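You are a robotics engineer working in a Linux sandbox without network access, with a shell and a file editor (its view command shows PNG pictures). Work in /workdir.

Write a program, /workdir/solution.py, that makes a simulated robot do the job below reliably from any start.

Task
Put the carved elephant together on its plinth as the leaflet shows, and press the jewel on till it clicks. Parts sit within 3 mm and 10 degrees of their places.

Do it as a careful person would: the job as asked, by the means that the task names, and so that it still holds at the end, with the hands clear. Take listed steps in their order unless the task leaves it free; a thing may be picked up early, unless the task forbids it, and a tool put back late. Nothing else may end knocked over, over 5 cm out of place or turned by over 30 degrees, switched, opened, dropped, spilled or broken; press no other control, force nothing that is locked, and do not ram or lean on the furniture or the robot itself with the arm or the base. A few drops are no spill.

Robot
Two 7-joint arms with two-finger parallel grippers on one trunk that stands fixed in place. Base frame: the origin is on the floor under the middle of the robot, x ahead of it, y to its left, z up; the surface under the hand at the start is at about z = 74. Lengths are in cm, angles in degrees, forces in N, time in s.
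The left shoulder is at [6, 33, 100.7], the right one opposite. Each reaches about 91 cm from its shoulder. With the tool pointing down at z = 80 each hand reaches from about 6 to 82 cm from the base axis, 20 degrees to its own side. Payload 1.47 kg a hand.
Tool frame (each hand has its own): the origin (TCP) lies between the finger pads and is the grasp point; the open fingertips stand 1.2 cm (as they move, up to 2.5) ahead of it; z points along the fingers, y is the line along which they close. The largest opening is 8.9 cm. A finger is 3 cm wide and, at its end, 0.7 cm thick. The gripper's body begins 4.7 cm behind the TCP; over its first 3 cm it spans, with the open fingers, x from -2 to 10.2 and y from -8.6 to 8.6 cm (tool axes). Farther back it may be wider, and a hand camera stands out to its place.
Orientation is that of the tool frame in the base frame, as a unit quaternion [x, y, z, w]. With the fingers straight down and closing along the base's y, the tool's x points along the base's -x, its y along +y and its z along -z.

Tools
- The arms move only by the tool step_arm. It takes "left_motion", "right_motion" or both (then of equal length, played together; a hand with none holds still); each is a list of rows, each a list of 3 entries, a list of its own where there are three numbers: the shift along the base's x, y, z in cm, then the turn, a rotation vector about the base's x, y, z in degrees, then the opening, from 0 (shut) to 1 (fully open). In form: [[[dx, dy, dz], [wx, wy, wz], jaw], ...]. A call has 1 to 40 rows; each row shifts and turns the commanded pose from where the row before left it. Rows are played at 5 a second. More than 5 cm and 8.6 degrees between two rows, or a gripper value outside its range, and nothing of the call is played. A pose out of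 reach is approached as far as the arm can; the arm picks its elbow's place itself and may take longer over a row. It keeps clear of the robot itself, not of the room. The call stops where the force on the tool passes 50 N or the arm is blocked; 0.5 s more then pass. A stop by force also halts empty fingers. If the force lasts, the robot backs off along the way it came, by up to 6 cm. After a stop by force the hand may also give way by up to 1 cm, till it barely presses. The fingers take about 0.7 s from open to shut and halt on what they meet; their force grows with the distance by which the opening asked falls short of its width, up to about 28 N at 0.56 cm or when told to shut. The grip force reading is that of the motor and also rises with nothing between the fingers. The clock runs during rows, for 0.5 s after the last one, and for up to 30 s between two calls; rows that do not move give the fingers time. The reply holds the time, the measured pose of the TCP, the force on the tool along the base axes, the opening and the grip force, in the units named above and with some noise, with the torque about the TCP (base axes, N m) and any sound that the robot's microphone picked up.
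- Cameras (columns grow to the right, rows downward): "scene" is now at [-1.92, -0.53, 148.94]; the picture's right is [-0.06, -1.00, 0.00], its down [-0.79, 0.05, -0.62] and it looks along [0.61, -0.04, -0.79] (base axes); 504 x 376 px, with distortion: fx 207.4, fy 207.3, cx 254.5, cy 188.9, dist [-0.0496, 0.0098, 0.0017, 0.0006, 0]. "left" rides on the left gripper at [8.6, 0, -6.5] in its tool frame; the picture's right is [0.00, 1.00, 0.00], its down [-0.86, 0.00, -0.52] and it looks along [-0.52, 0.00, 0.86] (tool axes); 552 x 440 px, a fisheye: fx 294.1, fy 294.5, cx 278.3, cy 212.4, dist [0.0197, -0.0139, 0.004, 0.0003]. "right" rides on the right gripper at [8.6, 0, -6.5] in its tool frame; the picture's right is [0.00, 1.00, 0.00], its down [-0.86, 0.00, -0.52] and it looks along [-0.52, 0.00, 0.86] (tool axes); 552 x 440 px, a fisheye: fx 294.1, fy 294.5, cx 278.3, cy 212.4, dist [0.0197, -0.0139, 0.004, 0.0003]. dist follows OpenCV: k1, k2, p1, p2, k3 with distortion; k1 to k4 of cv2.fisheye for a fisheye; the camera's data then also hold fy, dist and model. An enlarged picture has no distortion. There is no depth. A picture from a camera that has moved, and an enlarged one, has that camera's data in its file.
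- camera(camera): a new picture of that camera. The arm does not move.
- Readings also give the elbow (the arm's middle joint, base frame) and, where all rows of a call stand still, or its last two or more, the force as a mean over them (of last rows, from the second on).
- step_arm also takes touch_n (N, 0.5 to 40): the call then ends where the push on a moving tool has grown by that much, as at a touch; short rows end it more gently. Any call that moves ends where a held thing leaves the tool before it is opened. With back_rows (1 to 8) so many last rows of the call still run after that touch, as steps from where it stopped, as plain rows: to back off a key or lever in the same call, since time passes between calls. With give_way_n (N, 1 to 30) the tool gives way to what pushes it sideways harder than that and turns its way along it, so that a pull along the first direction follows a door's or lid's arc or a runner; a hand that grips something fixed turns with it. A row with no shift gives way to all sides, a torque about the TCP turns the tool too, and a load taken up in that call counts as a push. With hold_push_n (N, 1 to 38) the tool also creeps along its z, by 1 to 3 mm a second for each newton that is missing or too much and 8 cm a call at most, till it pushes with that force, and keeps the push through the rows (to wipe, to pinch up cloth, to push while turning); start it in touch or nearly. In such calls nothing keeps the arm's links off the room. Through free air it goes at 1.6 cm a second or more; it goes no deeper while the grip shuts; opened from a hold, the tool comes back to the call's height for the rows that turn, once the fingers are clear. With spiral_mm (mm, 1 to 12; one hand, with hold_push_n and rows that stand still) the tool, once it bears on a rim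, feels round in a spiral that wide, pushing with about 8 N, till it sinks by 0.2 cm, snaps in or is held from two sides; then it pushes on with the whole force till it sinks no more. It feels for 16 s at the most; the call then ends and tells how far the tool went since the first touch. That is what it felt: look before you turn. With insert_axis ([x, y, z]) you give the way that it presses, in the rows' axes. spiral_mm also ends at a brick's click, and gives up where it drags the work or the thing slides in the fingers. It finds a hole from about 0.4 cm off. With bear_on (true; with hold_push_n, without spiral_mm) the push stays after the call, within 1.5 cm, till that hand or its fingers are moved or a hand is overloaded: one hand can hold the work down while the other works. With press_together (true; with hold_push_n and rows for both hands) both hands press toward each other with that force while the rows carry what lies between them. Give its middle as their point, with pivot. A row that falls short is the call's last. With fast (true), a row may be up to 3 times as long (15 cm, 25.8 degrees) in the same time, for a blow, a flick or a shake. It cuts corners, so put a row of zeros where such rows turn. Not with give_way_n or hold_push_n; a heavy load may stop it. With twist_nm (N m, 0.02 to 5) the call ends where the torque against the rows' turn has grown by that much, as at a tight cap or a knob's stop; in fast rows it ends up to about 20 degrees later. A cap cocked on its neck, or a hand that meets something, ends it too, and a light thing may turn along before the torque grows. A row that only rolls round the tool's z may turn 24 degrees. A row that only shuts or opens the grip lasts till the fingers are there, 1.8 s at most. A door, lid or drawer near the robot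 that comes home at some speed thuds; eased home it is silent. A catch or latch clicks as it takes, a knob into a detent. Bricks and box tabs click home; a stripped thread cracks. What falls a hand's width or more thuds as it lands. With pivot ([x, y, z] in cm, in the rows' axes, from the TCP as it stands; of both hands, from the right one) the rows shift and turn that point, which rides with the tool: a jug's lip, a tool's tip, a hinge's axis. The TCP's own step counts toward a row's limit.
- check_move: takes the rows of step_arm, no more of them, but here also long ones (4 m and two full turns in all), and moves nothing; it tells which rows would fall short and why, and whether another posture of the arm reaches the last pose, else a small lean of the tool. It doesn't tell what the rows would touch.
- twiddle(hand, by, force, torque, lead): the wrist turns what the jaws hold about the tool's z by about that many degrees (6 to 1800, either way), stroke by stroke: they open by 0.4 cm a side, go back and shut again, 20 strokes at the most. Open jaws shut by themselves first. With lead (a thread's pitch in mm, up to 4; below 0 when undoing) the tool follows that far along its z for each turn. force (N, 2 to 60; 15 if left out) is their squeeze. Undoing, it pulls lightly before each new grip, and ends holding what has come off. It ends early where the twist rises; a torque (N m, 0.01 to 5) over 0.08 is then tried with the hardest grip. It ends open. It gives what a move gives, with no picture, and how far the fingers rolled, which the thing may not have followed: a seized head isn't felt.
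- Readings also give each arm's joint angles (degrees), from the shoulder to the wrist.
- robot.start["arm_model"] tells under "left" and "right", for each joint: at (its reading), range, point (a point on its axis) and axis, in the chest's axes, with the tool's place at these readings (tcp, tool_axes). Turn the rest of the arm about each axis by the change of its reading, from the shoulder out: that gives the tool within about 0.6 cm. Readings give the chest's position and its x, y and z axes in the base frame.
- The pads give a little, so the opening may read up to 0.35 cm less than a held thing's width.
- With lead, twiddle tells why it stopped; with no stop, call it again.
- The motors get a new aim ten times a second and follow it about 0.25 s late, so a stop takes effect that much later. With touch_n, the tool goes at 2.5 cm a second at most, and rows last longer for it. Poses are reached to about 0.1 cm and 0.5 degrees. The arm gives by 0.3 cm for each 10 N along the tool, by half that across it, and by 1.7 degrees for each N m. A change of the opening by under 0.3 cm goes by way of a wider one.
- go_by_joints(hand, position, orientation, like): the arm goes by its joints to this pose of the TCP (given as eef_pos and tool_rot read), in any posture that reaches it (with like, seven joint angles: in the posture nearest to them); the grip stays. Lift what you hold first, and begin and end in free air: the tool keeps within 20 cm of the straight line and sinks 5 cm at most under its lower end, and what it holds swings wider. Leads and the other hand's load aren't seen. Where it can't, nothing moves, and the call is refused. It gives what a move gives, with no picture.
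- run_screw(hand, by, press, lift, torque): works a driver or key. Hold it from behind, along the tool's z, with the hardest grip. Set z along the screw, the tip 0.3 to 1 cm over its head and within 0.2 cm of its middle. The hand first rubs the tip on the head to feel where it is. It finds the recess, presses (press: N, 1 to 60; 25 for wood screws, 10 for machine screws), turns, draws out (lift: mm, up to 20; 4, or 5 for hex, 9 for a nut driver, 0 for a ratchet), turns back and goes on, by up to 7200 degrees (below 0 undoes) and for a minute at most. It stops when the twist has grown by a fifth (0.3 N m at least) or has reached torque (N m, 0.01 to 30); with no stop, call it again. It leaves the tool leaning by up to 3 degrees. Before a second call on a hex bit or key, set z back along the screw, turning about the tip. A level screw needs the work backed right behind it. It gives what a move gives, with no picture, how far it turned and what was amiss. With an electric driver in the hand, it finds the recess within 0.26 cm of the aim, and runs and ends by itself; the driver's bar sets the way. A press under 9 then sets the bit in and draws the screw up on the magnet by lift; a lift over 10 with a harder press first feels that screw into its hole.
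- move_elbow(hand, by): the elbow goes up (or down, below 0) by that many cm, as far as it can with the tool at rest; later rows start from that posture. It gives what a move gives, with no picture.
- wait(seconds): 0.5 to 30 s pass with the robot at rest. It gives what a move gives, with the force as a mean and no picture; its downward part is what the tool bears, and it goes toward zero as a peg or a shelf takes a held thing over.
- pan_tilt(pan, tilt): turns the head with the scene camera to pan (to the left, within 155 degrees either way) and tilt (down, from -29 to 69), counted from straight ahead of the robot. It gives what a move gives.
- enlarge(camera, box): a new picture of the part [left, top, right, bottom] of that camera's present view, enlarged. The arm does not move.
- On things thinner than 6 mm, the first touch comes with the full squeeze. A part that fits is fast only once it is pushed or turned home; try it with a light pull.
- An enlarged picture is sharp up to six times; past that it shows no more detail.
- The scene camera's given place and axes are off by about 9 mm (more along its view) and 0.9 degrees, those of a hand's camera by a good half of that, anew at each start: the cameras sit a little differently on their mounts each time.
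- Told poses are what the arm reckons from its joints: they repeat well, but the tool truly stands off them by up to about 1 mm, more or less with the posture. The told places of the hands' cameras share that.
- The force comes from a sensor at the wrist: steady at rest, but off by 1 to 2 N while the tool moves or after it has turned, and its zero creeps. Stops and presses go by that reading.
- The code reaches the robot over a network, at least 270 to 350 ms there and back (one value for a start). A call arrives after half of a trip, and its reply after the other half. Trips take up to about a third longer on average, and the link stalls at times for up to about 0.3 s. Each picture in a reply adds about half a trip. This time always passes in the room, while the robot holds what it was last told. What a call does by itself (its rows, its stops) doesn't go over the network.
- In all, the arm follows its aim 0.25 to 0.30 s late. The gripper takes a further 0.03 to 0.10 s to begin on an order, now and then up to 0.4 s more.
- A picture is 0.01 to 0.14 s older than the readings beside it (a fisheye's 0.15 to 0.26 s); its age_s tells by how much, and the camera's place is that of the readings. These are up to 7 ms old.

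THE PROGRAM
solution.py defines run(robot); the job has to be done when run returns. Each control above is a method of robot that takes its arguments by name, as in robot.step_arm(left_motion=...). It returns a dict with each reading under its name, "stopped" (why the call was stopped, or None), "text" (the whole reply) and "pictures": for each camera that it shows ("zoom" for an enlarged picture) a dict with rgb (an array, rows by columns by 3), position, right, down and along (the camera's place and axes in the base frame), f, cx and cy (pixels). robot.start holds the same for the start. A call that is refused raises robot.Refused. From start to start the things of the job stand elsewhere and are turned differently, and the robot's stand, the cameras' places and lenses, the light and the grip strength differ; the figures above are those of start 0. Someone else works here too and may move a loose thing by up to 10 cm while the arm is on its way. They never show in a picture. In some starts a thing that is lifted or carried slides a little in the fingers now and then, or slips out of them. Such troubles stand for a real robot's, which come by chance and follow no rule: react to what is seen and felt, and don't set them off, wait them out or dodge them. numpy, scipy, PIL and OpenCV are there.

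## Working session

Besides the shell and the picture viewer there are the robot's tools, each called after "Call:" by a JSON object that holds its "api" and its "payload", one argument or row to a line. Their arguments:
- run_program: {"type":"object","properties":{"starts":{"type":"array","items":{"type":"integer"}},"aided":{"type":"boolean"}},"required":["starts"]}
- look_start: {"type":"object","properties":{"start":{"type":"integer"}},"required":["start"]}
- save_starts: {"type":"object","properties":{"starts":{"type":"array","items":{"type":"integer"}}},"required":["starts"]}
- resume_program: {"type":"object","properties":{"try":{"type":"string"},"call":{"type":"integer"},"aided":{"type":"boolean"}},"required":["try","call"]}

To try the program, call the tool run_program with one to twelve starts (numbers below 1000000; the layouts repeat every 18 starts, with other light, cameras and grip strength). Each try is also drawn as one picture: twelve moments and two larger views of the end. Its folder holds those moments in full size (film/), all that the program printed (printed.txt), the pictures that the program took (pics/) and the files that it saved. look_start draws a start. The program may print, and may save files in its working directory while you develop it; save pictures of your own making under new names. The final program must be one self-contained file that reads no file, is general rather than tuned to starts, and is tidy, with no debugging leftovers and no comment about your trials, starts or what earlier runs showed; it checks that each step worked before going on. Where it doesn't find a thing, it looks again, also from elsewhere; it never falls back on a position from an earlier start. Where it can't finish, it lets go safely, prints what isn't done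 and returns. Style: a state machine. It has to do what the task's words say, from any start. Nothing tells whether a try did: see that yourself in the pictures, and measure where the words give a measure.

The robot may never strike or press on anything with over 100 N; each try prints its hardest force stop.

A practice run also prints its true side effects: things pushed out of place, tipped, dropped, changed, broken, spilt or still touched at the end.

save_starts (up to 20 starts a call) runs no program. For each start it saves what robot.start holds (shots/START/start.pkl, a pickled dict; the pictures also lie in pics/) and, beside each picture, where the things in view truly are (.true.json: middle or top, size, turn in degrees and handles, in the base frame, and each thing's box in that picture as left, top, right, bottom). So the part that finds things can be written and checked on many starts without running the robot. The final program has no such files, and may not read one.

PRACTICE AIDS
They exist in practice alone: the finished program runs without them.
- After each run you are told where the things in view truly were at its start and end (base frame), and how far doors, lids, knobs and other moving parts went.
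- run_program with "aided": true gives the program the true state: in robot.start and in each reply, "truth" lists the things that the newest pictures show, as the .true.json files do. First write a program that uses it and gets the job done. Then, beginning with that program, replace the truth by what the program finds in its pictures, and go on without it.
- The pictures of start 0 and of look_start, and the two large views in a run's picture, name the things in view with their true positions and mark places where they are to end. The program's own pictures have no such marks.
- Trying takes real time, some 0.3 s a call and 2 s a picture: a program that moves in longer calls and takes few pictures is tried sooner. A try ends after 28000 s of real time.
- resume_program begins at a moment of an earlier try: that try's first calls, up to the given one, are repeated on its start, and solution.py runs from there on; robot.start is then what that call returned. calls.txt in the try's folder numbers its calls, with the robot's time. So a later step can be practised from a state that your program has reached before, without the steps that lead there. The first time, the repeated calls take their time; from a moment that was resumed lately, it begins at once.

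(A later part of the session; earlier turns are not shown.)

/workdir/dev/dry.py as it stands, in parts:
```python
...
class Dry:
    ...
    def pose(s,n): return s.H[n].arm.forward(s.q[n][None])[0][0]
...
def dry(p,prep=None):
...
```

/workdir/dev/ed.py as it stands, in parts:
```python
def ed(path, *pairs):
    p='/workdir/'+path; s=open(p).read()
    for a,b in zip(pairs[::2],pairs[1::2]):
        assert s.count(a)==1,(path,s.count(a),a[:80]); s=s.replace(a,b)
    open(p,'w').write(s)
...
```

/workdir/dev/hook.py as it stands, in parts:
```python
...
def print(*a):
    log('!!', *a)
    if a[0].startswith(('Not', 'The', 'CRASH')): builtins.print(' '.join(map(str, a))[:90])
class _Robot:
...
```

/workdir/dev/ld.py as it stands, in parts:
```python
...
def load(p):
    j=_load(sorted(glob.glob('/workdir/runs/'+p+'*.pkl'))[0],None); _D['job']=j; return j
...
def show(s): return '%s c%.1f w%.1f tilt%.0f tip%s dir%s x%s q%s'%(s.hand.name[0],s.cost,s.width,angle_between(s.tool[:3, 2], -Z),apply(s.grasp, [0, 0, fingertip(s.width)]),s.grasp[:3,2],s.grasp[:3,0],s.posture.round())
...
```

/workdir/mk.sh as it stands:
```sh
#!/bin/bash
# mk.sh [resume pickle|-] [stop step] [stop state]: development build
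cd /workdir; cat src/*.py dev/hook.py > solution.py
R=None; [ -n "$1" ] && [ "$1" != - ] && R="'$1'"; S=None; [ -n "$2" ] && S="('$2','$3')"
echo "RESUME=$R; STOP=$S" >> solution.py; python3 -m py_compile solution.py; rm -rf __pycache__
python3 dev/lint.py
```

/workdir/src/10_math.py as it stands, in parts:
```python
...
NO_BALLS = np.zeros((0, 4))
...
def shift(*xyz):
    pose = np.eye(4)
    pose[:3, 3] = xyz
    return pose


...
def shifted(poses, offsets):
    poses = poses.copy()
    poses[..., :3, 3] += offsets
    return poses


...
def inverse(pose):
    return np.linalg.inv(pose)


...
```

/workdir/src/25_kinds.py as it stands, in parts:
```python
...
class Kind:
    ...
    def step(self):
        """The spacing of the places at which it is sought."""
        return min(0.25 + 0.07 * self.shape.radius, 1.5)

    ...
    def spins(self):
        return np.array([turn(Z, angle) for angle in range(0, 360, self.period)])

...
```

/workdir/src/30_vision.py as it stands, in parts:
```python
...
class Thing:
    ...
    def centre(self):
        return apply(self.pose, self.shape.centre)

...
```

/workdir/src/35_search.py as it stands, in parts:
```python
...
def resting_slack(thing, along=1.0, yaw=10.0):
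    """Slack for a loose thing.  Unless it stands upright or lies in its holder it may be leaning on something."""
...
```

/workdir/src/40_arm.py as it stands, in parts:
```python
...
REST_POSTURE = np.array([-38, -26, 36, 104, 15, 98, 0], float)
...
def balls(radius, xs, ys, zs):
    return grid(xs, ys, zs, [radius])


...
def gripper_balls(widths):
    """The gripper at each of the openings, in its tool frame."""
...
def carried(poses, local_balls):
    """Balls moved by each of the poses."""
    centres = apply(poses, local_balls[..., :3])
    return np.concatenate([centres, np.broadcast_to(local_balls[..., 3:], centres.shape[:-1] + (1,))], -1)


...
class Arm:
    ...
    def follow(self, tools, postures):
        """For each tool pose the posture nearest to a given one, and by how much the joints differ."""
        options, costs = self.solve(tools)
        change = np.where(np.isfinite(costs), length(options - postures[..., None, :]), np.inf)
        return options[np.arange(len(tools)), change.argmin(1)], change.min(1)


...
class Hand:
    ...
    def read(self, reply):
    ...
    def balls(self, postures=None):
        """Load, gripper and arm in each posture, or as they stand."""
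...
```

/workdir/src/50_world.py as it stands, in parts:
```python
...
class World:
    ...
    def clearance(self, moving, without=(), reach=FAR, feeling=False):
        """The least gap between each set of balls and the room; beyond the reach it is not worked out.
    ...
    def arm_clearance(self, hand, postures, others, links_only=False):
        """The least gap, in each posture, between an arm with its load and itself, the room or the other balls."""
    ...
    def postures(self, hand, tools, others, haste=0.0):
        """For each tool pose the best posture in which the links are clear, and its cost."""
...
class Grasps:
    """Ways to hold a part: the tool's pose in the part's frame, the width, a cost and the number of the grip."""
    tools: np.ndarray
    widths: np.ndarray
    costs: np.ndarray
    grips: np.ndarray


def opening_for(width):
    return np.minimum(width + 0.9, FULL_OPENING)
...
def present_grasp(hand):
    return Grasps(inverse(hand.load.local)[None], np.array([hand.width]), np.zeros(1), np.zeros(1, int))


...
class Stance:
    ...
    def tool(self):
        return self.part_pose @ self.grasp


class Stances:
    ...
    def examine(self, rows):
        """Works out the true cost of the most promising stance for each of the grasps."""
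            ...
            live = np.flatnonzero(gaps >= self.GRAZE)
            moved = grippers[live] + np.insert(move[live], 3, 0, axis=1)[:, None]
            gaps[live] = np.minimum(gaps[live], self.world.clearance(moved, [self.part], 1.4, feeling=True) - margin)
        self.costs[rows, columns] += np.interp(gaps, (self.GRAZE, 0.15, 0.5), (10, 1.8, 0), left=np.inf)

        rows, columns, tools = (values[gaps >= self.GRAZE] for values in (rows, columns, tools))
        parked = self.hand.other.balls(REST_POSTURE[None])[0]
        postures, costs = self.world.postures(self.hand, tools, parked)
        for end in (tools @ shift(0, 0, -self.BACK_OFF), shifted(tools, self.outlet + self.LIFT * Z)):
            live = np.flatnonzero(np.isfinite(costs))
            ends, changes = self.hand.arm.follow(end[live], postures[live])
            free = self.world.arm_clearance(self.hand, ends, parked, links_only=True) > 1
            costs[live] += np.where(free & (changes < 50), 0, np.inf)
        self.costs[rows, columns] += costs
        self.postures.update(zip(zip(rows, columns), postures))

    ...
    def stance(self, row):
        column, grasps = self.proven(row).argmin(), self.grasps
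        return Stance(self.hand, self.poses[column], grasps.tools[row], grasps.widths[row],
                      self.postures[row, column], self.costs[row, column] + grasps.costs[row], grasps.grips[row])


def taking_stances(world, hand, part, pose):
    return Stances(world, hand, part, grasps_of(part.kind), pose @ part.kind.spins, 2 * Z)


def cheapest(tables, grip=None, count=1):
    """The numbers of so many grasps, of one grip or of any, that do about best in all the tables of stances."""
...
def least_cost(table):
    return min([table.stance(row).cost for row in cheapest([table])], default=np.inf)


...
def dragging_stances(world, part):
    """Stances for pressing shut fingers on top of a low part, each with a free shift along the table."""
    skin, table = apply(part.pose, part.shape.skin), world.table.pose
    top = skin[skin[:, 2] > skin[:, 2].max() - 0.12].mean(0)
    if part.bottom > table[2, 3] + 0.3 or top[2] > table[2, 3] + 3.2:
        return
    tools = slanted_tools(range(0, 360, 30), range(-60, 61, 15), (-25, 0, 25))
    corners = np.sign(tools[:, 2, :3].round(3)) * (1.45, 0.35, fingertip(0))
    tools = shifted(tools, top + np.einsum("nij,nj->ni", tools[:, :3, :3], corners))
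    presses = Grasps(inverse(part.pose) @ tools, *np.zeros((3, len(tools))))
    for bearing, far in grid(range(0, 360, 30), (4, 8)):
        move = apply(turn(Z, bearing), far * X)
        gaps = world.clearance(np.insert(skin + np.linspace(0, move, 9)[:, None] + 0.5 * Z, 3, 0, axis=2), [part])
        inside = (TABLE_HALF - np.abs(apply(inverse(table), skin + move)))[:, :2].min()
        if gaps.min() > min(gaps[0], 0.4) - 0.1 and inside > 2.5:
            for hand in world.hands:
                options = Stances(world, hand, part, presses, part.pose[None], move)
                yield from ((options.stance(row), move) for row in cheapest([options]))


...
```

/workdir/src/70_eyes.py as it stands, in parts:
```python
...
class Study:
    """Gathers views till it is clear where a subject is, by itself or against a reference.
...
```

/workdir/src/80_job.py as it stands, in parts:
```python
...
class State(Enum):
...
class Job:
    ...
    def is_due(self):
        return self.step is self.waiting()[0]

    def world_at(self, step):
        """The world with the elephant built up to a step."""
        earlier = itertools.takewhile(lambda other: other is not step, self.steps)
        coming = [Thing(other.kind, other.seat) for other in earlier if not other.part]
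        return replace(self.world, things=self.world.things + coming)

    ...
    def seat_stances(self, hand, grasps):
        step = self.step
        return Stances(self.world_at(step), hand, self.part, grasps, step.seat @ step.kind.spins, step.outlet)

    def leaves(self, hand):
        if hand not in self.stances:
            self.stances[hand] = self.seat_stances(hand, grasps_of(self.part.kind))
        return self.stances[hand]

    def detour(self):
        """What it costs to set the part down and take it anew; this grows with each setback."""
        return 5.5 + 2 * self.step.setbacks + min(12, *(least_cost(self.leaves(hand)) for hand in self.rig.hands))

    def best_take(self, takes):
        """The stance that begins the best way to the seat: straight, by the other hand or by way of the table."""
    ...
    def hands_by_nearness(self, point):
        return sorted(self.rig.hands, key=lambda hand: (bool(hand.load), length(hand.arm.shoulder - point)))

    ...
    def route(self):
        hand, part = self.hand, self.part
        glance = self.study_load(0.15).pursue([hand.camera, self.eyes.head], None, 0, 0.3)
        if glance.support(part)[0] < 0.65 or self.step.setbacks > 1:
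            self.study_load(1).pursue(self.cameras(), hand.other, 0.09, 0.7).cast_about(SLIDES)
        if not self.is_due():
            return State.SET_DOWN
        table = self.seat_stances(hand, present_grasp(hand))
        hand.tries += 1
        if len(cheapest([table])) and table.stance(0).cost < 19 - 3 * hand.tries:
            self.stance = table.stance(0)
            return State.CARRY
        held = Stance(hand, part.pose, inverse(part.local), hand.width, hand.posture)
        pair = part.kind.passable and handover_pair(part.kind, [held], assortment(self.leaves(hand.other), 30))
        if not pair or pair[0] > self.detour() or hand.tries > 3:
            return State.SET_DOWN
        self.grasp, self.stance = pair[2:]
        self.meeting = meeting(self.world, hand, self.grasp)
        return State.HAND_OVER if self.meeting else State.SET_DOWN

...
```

```bash
cd /workdir && export OMP_NUM_THREADS=1 OPENBLAS_NUM_THREADS=1; cat src/40_arm.py; grep -n "tusk (\|stance\|!!" v/dry_39.txt | sed -n '/left tusk/,$p' | head -24 | cut -c1-170
```

```text
# ------------------------------------------------------------ robot models
# A ball is (x, y, z, radius).  A posture is seven joint angles.

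FULL_OPENING = 8.89
REST_POSTURE = np.array([-38, -26, 36, 104, 15, 98, 0], float)


def fingertip(width):
    """How far the fingertips stand ahead of the TCP at an opening."""
    return np.sqrt(5.5 ** 2 - (width / 2 - 0.9) ** 2) - 2.93


def balls(radius, xs, ys, zs):
    return grid(xs, ys, zs, [radius])


FINGER_BALLS = np.vstack([
    balls(0.12, (-0.85, -0.3, 0.3, 0.85), (0.12, 0.5), [-0.12]),
    balls(0.04, (-1.47, 1.47), (0.04, 0.52), [-0.04]),
    balls(0.36, (-1.2, 1.2), [0.36], (-0.75, -1.4, -2.1, -2.9, -3.7)),
    balls(0.36, (-0.42, 0.42), [0.36], [-0.6]),
    balls(0.69, (-0.3, 0.3), [0.69], (-1.45, -2.3, -3.3)),
    balls(1.0, (-0.5, 0.5), [1.1], [-4.7])])
PALM_BALLS = np.vstack([
    balls(2.0, (-1.2, 1.2), (-3.7, -1.25, 1.25, 3.7), [-6.2]),
    balls(3.9, [0], (-1.9, 1.9), [-9.8]),
    balls(4.7, [0], [0], (-13.5, -17.0)),
    balls(1.6, [0], (-4.6, 4.6), [-16.5]),
    [(9.4, 0, -7.7, 2.8), (5.5, 0, -10.6, 1.8), (-3.3, 0, -9.8, 3.0)]])


def gripper_balls(widths):
    """The gripper at each of the openings, in its tool frame."""
    w = np.asarray(widths, float)[:, None]
    finger = FINGER_BALLS + np.stack([0 * w, w / 2, fingertip(w), 0 * w], -1)
    knee = np.stack([0 * w, 4.6 + 0.37 * w, -3.9 - 0.12 * w - 0.02 * w ** 2, 1.2 + 0 * w], -1)
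    links = [knee + share * (finger[:, -1:] * (0, 1, 1, 1) - knee) for share in (0, 0.35, 0.7)]
    side = np.concatenate([finger, *links], 1)
    return np.concatenate([side, side * (1, -1, 1, 1), np.tile(PALM_BALLS, (len(w), 1, 1))], 1)


def carried(poses, local_balls):
    """Balls moved by each of the poses."""
    centres = apply(poses, local_balls[..., :3])
    return np.concatenate([centres, np.broadcast_to(local_balls[..., 3:], centres.shape[:-1] + (1,))], -1)


def lowest(moving):
    return (moving[..., 2] - moving[..., 3]).min(-1)


def ball_gaps(moving, fixed):
    """The least gap between each set of moving balls and the fixed ones."""
    a, b = np.float32(moving), np.float32(fixed)
    squares = ((length(a[..., :3]) ** 2)[..., None] + (length(b[..., :3]) ** 2)[..., None, :]
               - 2 * a[..., :3] @ np.swapaxes(b[..., :3], -1, -2))
    return (np.sqrt(np.abs(squares)) - a[..., 3:] - b[..., None, :, 3]).min((-1, -2), initial=np.inf)


def angle_about(axis, u, v):
    """The turn about the axis that takes u toward v."""
    return np.degrees(np.arctan2(np.cross(u, v) @ axis, (u * v).sum(-1) - (u @ axis) * (v @ axis)))


def angles_for(axis, u, v, product):
    """The two turns of u about the axis that give it this dot product with v; NaN if there is none."""
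    cosine = (product - (u @ axis) * (v @ axis)) / (length(np.cross(axis, u)) * length(np.cross(axis, v)) + 1e-9)
    spread = np.where(np.abs(cosine) < 1.0001, np.degrees(np.arccos(np.clip(cosine, -1, 1))), np.nan)
    return angle_about(axis, u, v)[..., None] + spread[:, None] * SIDES


class Arm:
    """The kinematics of one arm, from the robot's own account of its joints."""
    ROLLS = np.arange(-168, 169, 6)
    LONGEST = 64.3
    LEVERS = np.radians([60, 60, 45, 50, 22, 26, 10])

    def __init__(self, start, name):
        model, chest = start["arm_model"][name], pose_from(start["chest position"], start["chest axes"])
        self.at, self.limits = np.array(model["at"]), np.transpose(model["range"])
        self.points, self.axes = apply(chest, model["point"]), unit(model["axis"] @ chest[:3, :3].T)
        self.tool = chest @ pose_from(model["tcp"], model["tool_axes"])
        self.shoulder = self.points[0]
        self.links, self.link_balls = self.clothe()
        self.refused = []

    def clothe(self):
        """Balls round the links, and for each the number of joints that move it."""
        shoulder, _, top, elbow, wrist, _, flange = self.points
        hinge, bend, nod = self.axes[1::2] * np.sign(self.axes[0] @ Z)
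        forearm = self.axes[4] * np.sign(self.axes[4] @ (wrist - elbow))
        parts = [(0, shoulder - d * Z, 6) for d in (8, 15, 22)]
        parts += [(2, shoulder + s * (top - shoulder) + d * hinge, 6) for s in (0, 0.45) for d in (0, 7)]
        parts += [(3, shoulder + 0.75 * (top - shoulder), 5.5), (3, elbow, 5.5), (4, elbow - 7.0 * bend, 7.0)]
        parts += [(4, wrist - 27 * forearm - 6.0 * bend, 6.0)]
        parts += [(4, wrist - d * forearm, 5) for d in (25, 19)]
        parts += [(5, wrist - d * forearm - e * nod, 4.6) for d, e in ((13, 1), (7, 3.6), (0, 4.7))]
        parts += [(6, wrist + nod, 4.8)] + [(6, flange - d * self.tool[:3, 2], 4.9) for d in (6, 9, 11.5)]
        return np.array([link for link, _, _ in parts]), np.array([(*at, radius) for _, at, radius in parts])

    def joint(self, number, angles):
        return turns(self.axes[number], angles, self.points[number])

    def forward(self, postures):
        """The tool's pose and the links' balls in each posture."""
        moved, centres = np.eye(4), np.tile(self.link_balls, (len(postures), 1, 1))
        for number, angles in enumerate(np.transpose(postures - self.at)):
            moved = moved @ self.joint(number, angles)
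            rows = self.links == number + 1
            centres[:, rows] = carried(moved, self.link_balls[rows])
        return moved @ self.tool, centres

    def stretch(self, tools):
        """The least distance from shoulder to wrist with the tool in each pose."""
        wrist = apply(inverse(self.tool), self.points[5])
        shoulder = np.einsum("...ji,...j", tools[..., :3, :3], self.shoulder - tools[..., :3, 3])
        return np.hypot(length(shoulder[..., :2]) - length(wrist[:2]), shoulder[..., 2] - wrist[2])

    def solve(self, tools):
        """For each tool pose, a row of postures that reach it and how awkward each is (infinite if none)."""
        shoulder, elbow, wrist, axes = self.shoulder, self.points[3], self.points[5], self.axes
        hands = ((tools @ inverse(self.tool))[:, None] @ self.joint(6, self.at[6] - self.ROLLS)).reshape(-1, 4, 4)
        back = np.einsum("nji,nj->ni", hands[:, :3, :3], shoulder - hands[:, :3, 3]) - wrist
        upper, lower = shoulder - elbow, wrist - elbow
        bends = angles_for(axes[3], lower, upper, (upper @ upper + lower @ lower - length(back) ** 2) / 2)[:, 1]
        toward = apply(self.joint(3, -bends), shoulder) - wrist
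        nods = angles_for(axes[5], back, axes[4], toward @ axes[4])
        rows, branches = np.nonzero(np.isfinite(nods) & (length(back) < self.LONGEST)[:, None])
        bends, nods = bends[rows], nods[rows, branches]
        twists = angle_about(axes[4], apply(turns(axes[5], nods), back[rows, None])[:, 0], toward[rows])
        rest = hands[rows] @ self.joint(5, -nods) @ self.joint(4, -twists) @ self.joint(3, -bends)
        pointing = rest[:, :3, :3] @ axes[2]
        rolls = self.ROLLS[rows % len(self.ROLLS)] - self.at[6]
        postures, costs = np.zeros((len(hands), 2, 2, 7)), np.full((len(hands), 2, 2), np.inf)
        for branch, lifts in enumerate(angles_for(axes[1], axes[2], axes[0], pointing @ axes[0]).T):
            pans = angle_about(axes[0], apply(turns(axes[1], lifts), axes[2]), pointing)
            left = turns(axes[1], -lifts) @ turns(axes[0], -pans) @ rest
            swivels = angle_about(axes[2], axes[3], left[:, :3, :3] @ axes[3])
            found = (np.stack([pans, lifts, swivels, bends, twists, nods, rolls], 1) + self.at + 180) % 360 - 180
            room = np.minimum(found - self.limits[0], self.limits[1] - found).min(1)
            cost = (length(found / (120, 200, 70, np.inf, 130, np.inf, 300)) ** 2 + np.maximum(0, 1 - room / 20)
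                    + np.maximum(0, length(back[rows]) - self.LONGEST + 3) / 3 + np.clip(2 - found[:, 5] / 10, 0, 1.5))
            for _, goal in self.refused:
                cost += np.maximum(0, 5 - length(found - goal) / 10)
            postures[rows, branches, branch] = found
            costs[rows, branches, branch] = np.where((room > 6) & (cost < 4), cost, np.inf)
        return postures.reshape(len(tools), 4 * len(self.ROLLS), 7), costs.reshape(len(tools), 4 * len(self.ROLLS))

    def follow(self, tools, postures):
        """For each tool pose the posture nearest to a given one, and by how much the joints differ."""
        options, costs = self.solve(tools)
        change = np.where(np.isfinite(costs), length(options - postures[..., None, :]), np.inf)
        return options[np.arange(len(tools)), change.argmin(1)], change.min(1)


def told_pose(picture):
    return pose_from(picture["position"], [picture[axis] for axis in ("right", "down", "along")])


class Camera:
    """A camera whose lens rides on a carrier; the robot tells where it believes the lens to be."""

    def __init__(self, name, picture, carrier, wobble):
        self.name, self.carrier, self.wobble = name, carrier, wobble
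        self.mount = inverse(carrier.pose) @ told_pose(picture)
        self.lens = Thing(local=self.mount, parent=carrier)
        self.size = np.array(picture["rgb"].shape[1::-1])
        self.focal, self.centre = picture["f"], np.array([picture["cx"], picture["cy"]])

    def window(self, point, radius):
        """The part of the picture that shows a ball, or None if its middle is out of view."""
        seen = apply(inverse(self.lens.pose), point)
        angle, spread = np.radians(angle_between(seen, Z)), np.arctan2(radius, length(seen))
        if self.name == "scene":
            slope = np.tan(min(angle, 1.1))
            angle, spread = slope * (1 - 0.04 * slope ** 2), spread * (1 + 0.6 * slope ** 2)
        middle = self.centre + self.focal * angle * unit(seen[:2])
        if np.minimum(middle, self.size - middle).min() < 20:
            return None
        half = np.clip(self.focal * spread / self.size[1], 1 / 12, 1 / 2) * self.size
        middle = np.clip(middle, half, self.size - half)
        return [int(v) for v in (*(middle - half), *(middle + half))]


class Hand:
    """An arm with its gripper and camera, as last read."""

    def __init__(self, start, name):
        self.name, self.arm, self.tool = name, Arm(start, name), Thing()
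        self.bulk = len(PALM_BALLS) + len(self.arm.links)
        self.fingers = [Thing(FINGER, parent=self.tool) for _ in SIDES]
        self.posture = self.width = self.force = self.load = self.load_width = self.other = None
        self.read(start)
        self.opening, self.trail, self.mishaps, self.tries = self.width, [], [], 0
        self.camera = Camera(name, start["pictures"][name], self.tool, wobble=(0.06, 0.08))

    def read(self, reply):
        spin = Rotation.from_quat(reply[f"{self.name}_tool_rot"]).as_rotvec(degrees=True)
        self.tool.local = shift(*reply[f"{self.name}_eef_pos"]) @ turn(spin)
        self.posture = np.array(reply[f"{self.name}_joint angles"], float)
        self.force = np.array(reply[f"{self.name}_contact_force"], float)
        self.width = reply[f"{self.name}_width"]
        for finger, yaw in zip(self.fingers, (0, 180)):
            finger.local = turn(Z, yaw) @ shift(0, self.width / 2, fingertip(self.width) - 0.07)

    def unload(self, carrier=None):
        part, self.load = self.load, None
        part.put(part.pose, carrier)
        return part

    def tool_balls(self):
        """The gripper and its load, in the tool frame."""
        local = gripper_balls([self.width])[0]
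        if self.load is None:
            return local
        return np.vstack([np.insert(apply(self.load.local, self.load.shape.skin), 3, 0.1, axis=1), local])

    def balls(self, postures=None):
        """Load, gripper and arm in each posture, or as they stand."""
        if postures is None:
            return np.vstack([carried(self.tool.pose, self.tool_balls()), self.arm.forward(self.posture[None])[1][0]])
        tools, links = self.arm.forward(postures)
        return np.concatenate([carried(tools, self.tool_balls()), links], 1)


308: 325  340.8 LOCATE left tusk (real 39 cpu 39)
312: 330  345.3 PLAN left tusk (real 39 cpu 39)
313: 330  345.3   stance right cost 5.6 tilt 34 tip [0.27 0.   2.  ] dir [-0.87  0.    0.5 ] q [ 16.  60. -12.  61. -27.  62. 132.]
314: 330  345.3 APPROACH left tusk (real 77 cpu 77)
318: 334  351.2 PICK left tusk (real 77 cpu 77)
323: 338  360.4 ROUTE left tusk (real 77 cpu 77)
325: 340  360.4   stance right cost 5.6 tilt 34 tip [0.27 0.   2.  ] dir [-0.87  0.    0.5 ] q [ 16.  60. -12.  61. -27.  62. 132.]
326: 340  360.4 SET_DOWN left tusk (real 77 cpu 77)
334: 348  376.0 CHOOSE left tusk (real 79 cpu 79)
335: 348  376.0 LOCATE left tusk (real 79 cpu 79)
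338: 353  379.7 PLAN left tusk (real 80 cpu 80)
339: 353  379.7   stance right cost 2.0 tilt 0 tip [-0.41 -0.    2.85] dir [-1.  0. -0.] q [  29.   33.    5.  106.   -4.   41. -114.]
340: 353  379.7 APPROACH left tusk (real 81 cpu 81)
345: 358  387.9 PICK left tusk (real 81 cpu 81)
350: 362  397.1 ROUTE left tusk (real 81 cpu 81)
352: 364  397.1   stance right cost 2.0 tilt 0 tip [-0.41 -0.    2.85] dir [-1.  0. -0.] q [  29.   33.    5.  106.   -4.   41. -114.]
353: 364  397.1 SET_DOWN left tusk (real 96 cpu 96)
358: 368  407.1 CHOOSE left tusk (real 98 cpu 98)
359: 368  407.1 LOCATE left tusk (real 98 cpu 98)
363: 375  412.4 PLAN left tusk (real 100 cpu 99)
364: 375  412.4   stance right cost 2.0 tilt 0 tip [-0.41 -0.    2.85] dir [-1.  0. -0.] q [  29.   33.    5.  106.   -4.   41. -114.]
365: 375  412.4 APPROACH left tusk (real 101 cpu 101)
369: 379  417.7 PICK left tusk (real 101 cpu 101)
374: 383  426.9 ROUTE left tusk (real 101 cpu 101)
```

```bash
cd /workdir && export OMP_NUM_THREADS=1 OPENBLAS_NUM_THREADS=1; cat > v/t.py <<'E'
exec(open('/workdir/dev/ld.py').read())
j=load('dry/39')
print(j.step.name,j.part.kind.name,j.part.pose.round(2),j.is_due(), j.steps[0].part.pose.round(2))
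hands=j.hands_by_nearness(j.part.centre)
takes={h:taking_stances(j.world,h,j.part,j.part.pose) for h in hands}
for h in hands:
    L=j.leaves(h)
    print(h.name,least_cost(L),least_cost(takes[h]))
    for row in cheapest([L,takes[h]]):
        print('  direct',show(takes[h].stance(row)),'\n   ',show(L.stance(row)))
j.step.setbacks=1
print(j.detour())
print(show(j.best_take(takes)))
E
python3 v/t.py
```

```text
left tusk tusk [[-0.13  0.48  0.87 50.38]
 [-0.22  0.84 -0.5  -0.73]
 [-0.97 -0.26  0.   74.58]
 [ 0.    0.    0.    1.  ]] True [[-0.49  0.87 -0.01 66.79]
 [-0.87 -0.49  0.01 -4.1 ]
 [ 0.    0.01  1.   74.14]
 [ 0.    0.    0.    1.  ]]
right 2.5527973542024767 1.08095486714238
  direct r c2.0 w0.8 tilt0 tip[-0.41 -0.    2.85] dir[-1.  0. -0.] x[ 0.  0. -1.] q[  29.   33.    5.  106.   -4.   41. -114.] 
    r c2.2 w0.8 tilt17 tip[-0.41 -0.    2.85] dir[-1.  0. -0.] x[ 0.  0. -1.] q[ 20.  47.  -5.  64.   0.  86. -72.]
left inf 1.0376710854391167
9.702970130208135
r c2.3 w0.8 tilt0 tip[-0.41 -0.    3.05] dir[-1.  0. -0.] x[ 0.  0. -1.] q[  29.   33.    5.  106.   -4.   41. -114.]
```

```bash
cd /workdir && export OMP_NUM_THREADS=1 OPENBLAS_NUM_THREADS=1; cat > v/t.py <<'E'
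exec(open('/workdir/dev/ld.py').read())
j=load('dry/39')
h=j.rig.hands[1]
print(j.world.table.pose.round(3))
takes=taking_stances(j.world,h,j.part,j.part.pose)
L=j.leaves(h)
row=cheapest([L,takes])[0]
s=takes.stance(row); print(show(s), s.tool[:3,3]); print(show(L.stance(row)))
for d in (0,0.03,0.06,0.1,0.2,0.3):
    g=s.grasp@shift(0,0,d)
    T=j.seat_stances(h,Grasps(g[None],np.array([s.width]),np.zeros(1),np.zeros(1,int)))
    print(d,[show(T.stance(r)) for r in cheapest([T])])
print([ (t.kind.name,t.centre.round(1)) for t in j.world.things])
E
python3 v/t.py; sed -n 339,353p v/dry_39.txt | cut -c1-180
```

```text
[[ 1.   -0.   -0.   67.72]
 [ 0.    1.   -0.   -3.47]
 [ 0.    0.    1.   74.15]
 [ 0.    0.    0.    1.  ]]
r c2.0 w0.8 tilt0 tip[-0.41 -0.    2.85] dir[-1.  0. -0.] x[ 0.  0. -1.] q[  29.   33.    5.  106.   -4.   41. -114.] [52.85 -2.15 76.71]
r c2.2 w0.8 tilt17 tip[-0.41 -0.    2.85] dir[-1.  0. -0.] x[ 0.  0. -1.] q[ 20.  47.  -5.  64.   0.  86. -72.]
0 ['r c1.0 w0.8 tilt17 tip[-0.41 -0.    2.85] dir[-1.  0. -0.] x[ 0.  0. -1.] q[ 20.  47.  -5.  64.   0.  86. -72.]']
0.03 ['r c1.0 w0.8 tilt17 tip[-0.44 -0.    2.85] dir[-1.  0. -0.] x[ 0.  0. -1.] q[ 20.  47.  -5.  64.   0.  86. -72.]']
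0.06 ['r c1.1 w0.8 tilt17 tip[-0.47 -0.    2.85] dir[-1.  0. -0.] x[ 0.  0. -1.] q[ 20.  47.  -5.  64.   0.  86. -72.]']
0.1 ['r c1.2 w0.8 tilt17 tip[-0.51 -0.    2.85] dir[-1.  0. -0.] x[ 0.  0. -1.] q[ 20.  47.  -5.  64.   0.  86. -72.]']
0.2 ['r c1.5 w0.8 tilt17 tip[-0.61 -0.    2.85] dir[-1.  0. -0.] x[ 0.  0. -1.] q[ 20.  47.  -5.  64.   0.  85. -72.]']
0.3 ['r c2.0 w0.8 tilt17 tip[-0.71 -0.    2.85] dir[-1.  0. -0.] x[ 0.  0. -1.] q[ 20.  47.  -5.  65.   0.  85. -72.]']
[('leaflet', array([85.8,  0.8, 87.7])), ('plinth', array([66.8, -4.1, 75. ])), ('saddle', array([66.7, -4. , 85.3])), ('body', array([65.8, -5.7, 84.5])), ('head', array([ 61.8, -12.8,  85.7])), ('leg', array([64. , -6. , 78.2])), ('leg', array([66.9, -0.7, 78.2])), ('leg', array([69.5, -2.2, 78.2])), ('leg', array([66.6, -7.4, 78.2])), ('jewel', array([ 50.5, -10.1,  75.8])), ('cup', array([61.2, 10.9, 75.6])), ('ear holder', array([ 47.1, -29.9,  76.8])), ('leg holder', array([68.9, 23. , 75.1])), ('tusk rest', array([ 78.3, -35.4,  75. ])), ('tail', array([ 59.6, -46.5,  74.7])), ('ear', array([ 47.1, -29.9,  78.3])), ('ear', array([ 44.7, -23.7,  78.3])), ('tusk', array([ 80.7, -36.2,  75.9])), ('tusk', array([51.7, -1.5, 74.6]))]
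 353  379.7   stance right cost 2.0 tilt 0 tip [-0.41 -0.    2.85] dir [-1.  0. -0.] q [  29.   33.    5.  106.   -4.   41. -114.]
 353  379.7 APPROACH left tusk (real 81 cpu 81)
 354  380.8     step r [50.56 -9.96 84.02] F [0, 0, 0] w 1.7 q [ 20  13  -1 127  49  40  96] rows 1   heard: snap
 355  384.1     go_b r [62.72 -7.76 99.27] F [0, 0, 0] w 1.7 q [ 18  13   5 105   7  40 -20] dq 0  heard: snap
 356  387.0     go_b r [52.85 -2.15 83.71] F [0, 0, 0] w 1.7 q [  27   26    7  105   -4   49 -114] dq 0  heard: snap
 358  387.9   fit tusk ['l', 'r', 'r', 'r'] moved [-0.  0.  0.  0.  0. -0.] doubt 0.071 sup [1. 1.] 
 358  387.9 PICK left tusk (real 81 cpu 81)
 359  389.2     step r [52.85 -2.15 81.27] F [0, 0, 0] w 1.7 q [  28   28    6  106   -4   46 -114] rows 2   heard: snap
 360  393.1     step r [52.85 -2.15 76.77] F [0, 0, 0] w 1.7 q [  29   33    5  106   -4   41 -114] rows 15 {'touch_n': 3.5}  heard: snap
 361  394.2     step r [52.85 -2.15 76.77] F [0, 0, 0] w 0.8 q [  29   33    5  106   -4   41 -114] rows 1   heard: snap
 362  397.1     step r [52.85 -2.15 83.77] F [0, 0, 0] w 0.8 q [  27   26    7  105   -4   50 -114] rows 10   heard: snap
 362  397.1 ROUTE left tusk (real 81 cpu 81)
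 364  397.1   fit tusk ['r', 's'] moved [ 0. -0.  0.  0. -0. -0.] doubt 0.052 sup [1. 1.] 
 364  397.1   stance right cost 2.0 tilt 0 tip [-0.41 -0.    2.85] dir [-1.  0. -0.] q [  29.   33.    5.  106.   -4.   41. -114.]
 364  397.1 SET_DOWN left tusk (real 96 cpu 96)
```

```bash
cd /workdir && export OMP_NUM_THREADS=1 OPENBLAS_NUM_THREADS=1; cat > v/t.py <<'E'
exec(open('/workdir/dev/dry.py').read())
j=load('dry/39')
r=Dry(j); r.notes=[]; j.rig.robot=_Robot(r)
j.step.setbacks=1
for st in ('PLAN','APPROACH','PICK'):
    j.state=State[st]
    if st=='APPROACH': j.study=Study(j.eyes,j.part,[resting_slack(j.part)],j.part.centre,4)
    getattr(j,st.lower())()
h=j.hand
g=present_grasp(h); print(g.tools.round(3),g.widths)
T=j.seat_stances(h,g); print(T.costs.round(1)); print(cheapest([T])); print(T.costs.round(1),T.examined)
E
python3 v/t.py | tail -22
```

```text
   0    0.0 PLAN left tusk (real 0 cpu 0)
   0    0.0   stance right cost 2.0 tilt 0 tip [-0.41 -0.    2.85] dir [-1.  0. -0.] q [  29.   33.    5.  106.   -4.   41. -114.]
   0    0.0 APPROACH left tusk (real 2 cpu 3)
   1    3.3     go_b r [52.85 -2.15 83.71] F [0, 0, 0] w 1.7 q [  27   26    7  105   -4   49 -114] dq 0  heard: snap
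   3    4.2   fit tusk ['r'] moved [0. 0. 0. 0. 0. 0.] doubt 0.252 sup [1. 1.] 
   3    4.2 PICK left tusk (real 2 cpu 3)
   4    5.5     step r [52.85 -2.15 81.27] F [0, 0, 0] w 1.7 q [  28   28    6  106   -4   46 -114] rows 2   heard: snap
   5    9.4     step r [52.85 -2.15 76.77] F [0, 0, 0] w 1.7 q [  29   33    5  106   -4   41 -114] rows 15 {'touch_n': 3.5}  heard: snap
   6   10.5     step r [52.85 -2.15 76.77] F [0, 0, 0] w 0.8 q [  29   33    5  106   -4   41 -114] rows 1   heard: snap
   7   13.4     step r [52.85 -2.15 83.77] F [0, 0, 0] w 0.8 q [  27   26    7  105   -4   50 -114] rows 10   heard: snap
[[[-0.   -0.26  0.97 -2.12]
  [-0.    0.97  0.26 -0.57]
  [-1.   -0.   -0.    2.85]
  [ 0.    0.    0.    1.  ]]] [0.8]
[[0.3 0.3 0.5 0.6 0.8 1.  inf inf inf inf inf inf inf inf inf inf inf inf inf inf inf inf 0.3 0.2]]
[]
[[inf inf inf inf inf inf inf inf inf inf inf inf inf inf inf inf inf inf inf inf inf inf inf inf]] [[ True  True  True  True  True  True  True  True  True  True  True  True  True  True  True  True  True  True  True  True  True  True  True  True]]
```

```bash
cd /workdir && export OMP_NUM_THREADS=1 OPENBLAS_NUM_THREADS=1; cat > v/t.py <<'E'
exec(open('/workdir/dev/ld.py').read())
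j=load('dry/39')
h=j.rig.hands[1]
takes=taking_stances(j.world,h,j.part,j.part.pose)
L=j.leaves(h)
row=cheapest([L,takes])[0]
s=takes.stance(row); l=L.stance(row); print(s.width)
for d in (0,-0.03,-0.06):
  for w in (s.width,0.8):
    g=s.grasp@shift(0,0,d)
    T=j.seat_stances(h,Grasps(g[None],np.array([w]),np.zeros(1),np.zeros(1,int)))
    print(d,w,[show(T.stance(r)) for r in cheapest([T])])
    for k in range(24): T.examine(np.array([0])) 
    print(T.costs.round(1))
W=j.world_at(j.step)
for sp in j.step.kind.spins[[22,23,0,1,2,3]]:
    tool=l.part_pose@sp@l.grasp
    q,c=W.postures(h,tool[None],h.other.balls(REST_POSTURE[None])[0])
    out=[]
    for end in (tool@shift(0,0,-7),shifted(tool,j.step.outlet+5*Z)):
        e,ch=h.arm.follow(end[None],q); out.append((ch.round(),W.arm_clearance(h,e,NO_BALLS,links_only=True).round(1)))
    print(tool[:3,2].round(2),q.round(),c,out,[W.clearance(carried(tool@shift(0,0,-b),gripper_balls([1.7])),[j.part]).round(2) for b in (0,1.5,3.5,7)])
E
python3 v/t.py
```

```text
0.8
0 0.8 ['r c1.0 w0.8 tilt17 tip[-0.41 -0.    2.85] dir[-1.  0. -0.] x[ 0.  0. -1.] q[ 20.  47.  -5.  64.   0.  86. -72.]']
[[inf inf inf inf inf inf inf inf inf inf inf  1. inf inf inf inf inf inf  1. inf inf inf inf inf]]
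0 0.8 ['r c1.0 w0.8 tilt17 tip[-0.41 -0.    2.85] dir[-1.  0. -0.] x[ 0.  0. -1.] q[ 20.  47.  -5.  64.   0.  86. -72.]']
[[inf inf inf inf inf inf inf inf inf inf inf  1. inf inf inf inf inf inf  1. inf inf inf inf inf]]
-0.03 0.8 []
[[inf inf inf inf inf inf inf inf inf inf inf inf inf inf inf inf inf inf inf inf inf inf inf inf]]
-0.03 0.8 []
[[inf inf inf inf inf inf inf inf inf inf inf inf inf inf inf inf inf inf inf inf inf inf inf inf]]
-0.06 0.8 []
[[inf inf inf inf inf inf inf inf inf inf inf inf inf inf inf inf inf inf inf inf inf inf inf inf]]
-0.06 0.8 []
[[inf inf inf inf inf inf inf inf inf inf inf inf inf inf inf inf inf inf inf inf inf inf inf inf]]
[-0.7  -0.09 -0.7 ] [[0. 0. 0. 0. 0. 0. 0.]] [inf] [(array([inf]), array([2.5])), (array([inf]), array([2.5]))] [array([0.75]), array([1.34]), array([2.02]), array([3.])]
[-0.5  -0.12 -0.86] [[0. 0. 0. 0. 0. 0. 0.]] [inf] [(array([inf]), array([2.5])), (array([inf]), array([2.5]))] [array([0.5]), array([1.34]), array([1.78]), array([3.])]
[-0.26 -0.14 -0.96] [[ 20.  47.  -5.  64.   0.  86. -72.]] [0.15] [(array([32.]), array([3.])), (array([12.]), array([3.]))] [array([0.39]), array([0.93]), array([1.6]), array([3.])]
[ 0.   -0.14 -0.99] [[ 19.  31.  -1.  91.  -9.  61. -66.]] [0.1] [(array([13.]), array([3.])), (array([15.]), array([3.]))] [array([-0.68]), array([0.24]), array([0.36]), array([2.4])]
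[ 0.26 -0.14 -0.95] [[ 16.  22.   4. 109. -23.  39. -54.]] [0.1] [(array([17.]), array([3.])), (array([11.]), array([3.]))] [array([-1.18]), array([-0.72]), array([-0.77]), array([1.42])]
[ 0.5  -0.13 -0.85] [[ 19.  18.  -2. 121. -49.  21. -30.]] [0.19] [(array([18.]), array([3.])), (array([18.]), array([3.]))] [array([-0.84]), array([-0.91]), array([-0.37]), array([0.85])]
```

```bash
cd /workdir && export OMP_NUM_THREADS=1 OPENBLAS_NUM_THREADS=1; cat > v/e.py <<'E'
exec(open('/workdir/dev/ed.py').read())
ed('src/50_world.py','''    """Ways to hold a part: the tool's pose in the part's frame, the width, a cost and the number of the grip."""
''','''    """Ways to hold a part: the tool's pose in the part's frame, the width, a cost and the number of the grip.

    A grasp that is only planned will come out a little differently, so the arm needs some reach to spare.
    """
''','''    grips: np.ndarray

''','''    grips: np.ndarray
    spare: float = 0.8

''','np.zeros(1), np.zeros(1, int))','np.zeros(1), np.zeros(1, int), 0)',
'''        for end in (tools @ shift(0, 0, -self.BACK_OFF), shifted(tools, self.outlet + self.LIFT * Z)):
''','''        back, up = self.BACK_OFF + self.grasps.spare, self.LIFT + self.grasps.spare
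        for end in (tools @ shift(0, 0, -back), shifted(tools, self.outlet + up * Z)):
''','if part.bottom > table[2, 3] + 0.3 or top[2]','if top[2]')
ed('src/80_job.py','''            return State.CARRY
        held =''','''            return State.CARRY
        if self.step.setbacks > 1:
            hand.mishaps += list(table.poses @ inverse(part.local))
        held =''')
E
python3 v/e.py && ./mk.sh - && (python3 dev/dry.py "025_start39/s00*_CHOOSE" | tail -2 & python3 dev/dry.py "020_start9/s00*_CHOOSE" | tail -2; wait)
```

```text
025_start39/s00*_CHOOSE sim 824 calls 765 pics 349 cpu 140 HO ['tail'] DR ['left tusk', 'right tusk'] SD ['saddle', 'tail'] {'The elephant is together and the jewel has clicked.': 1} costs ['4.6']
020_start9/s00*_CHOOSE sim 752 calls 740 pics 360 cpu 210 HO ['left tusk', 'tail'] DR ['tail'] SD ['right tusk'] {'The elephant is together and the jewel has clicked.': 1} costs ['6.7']
```

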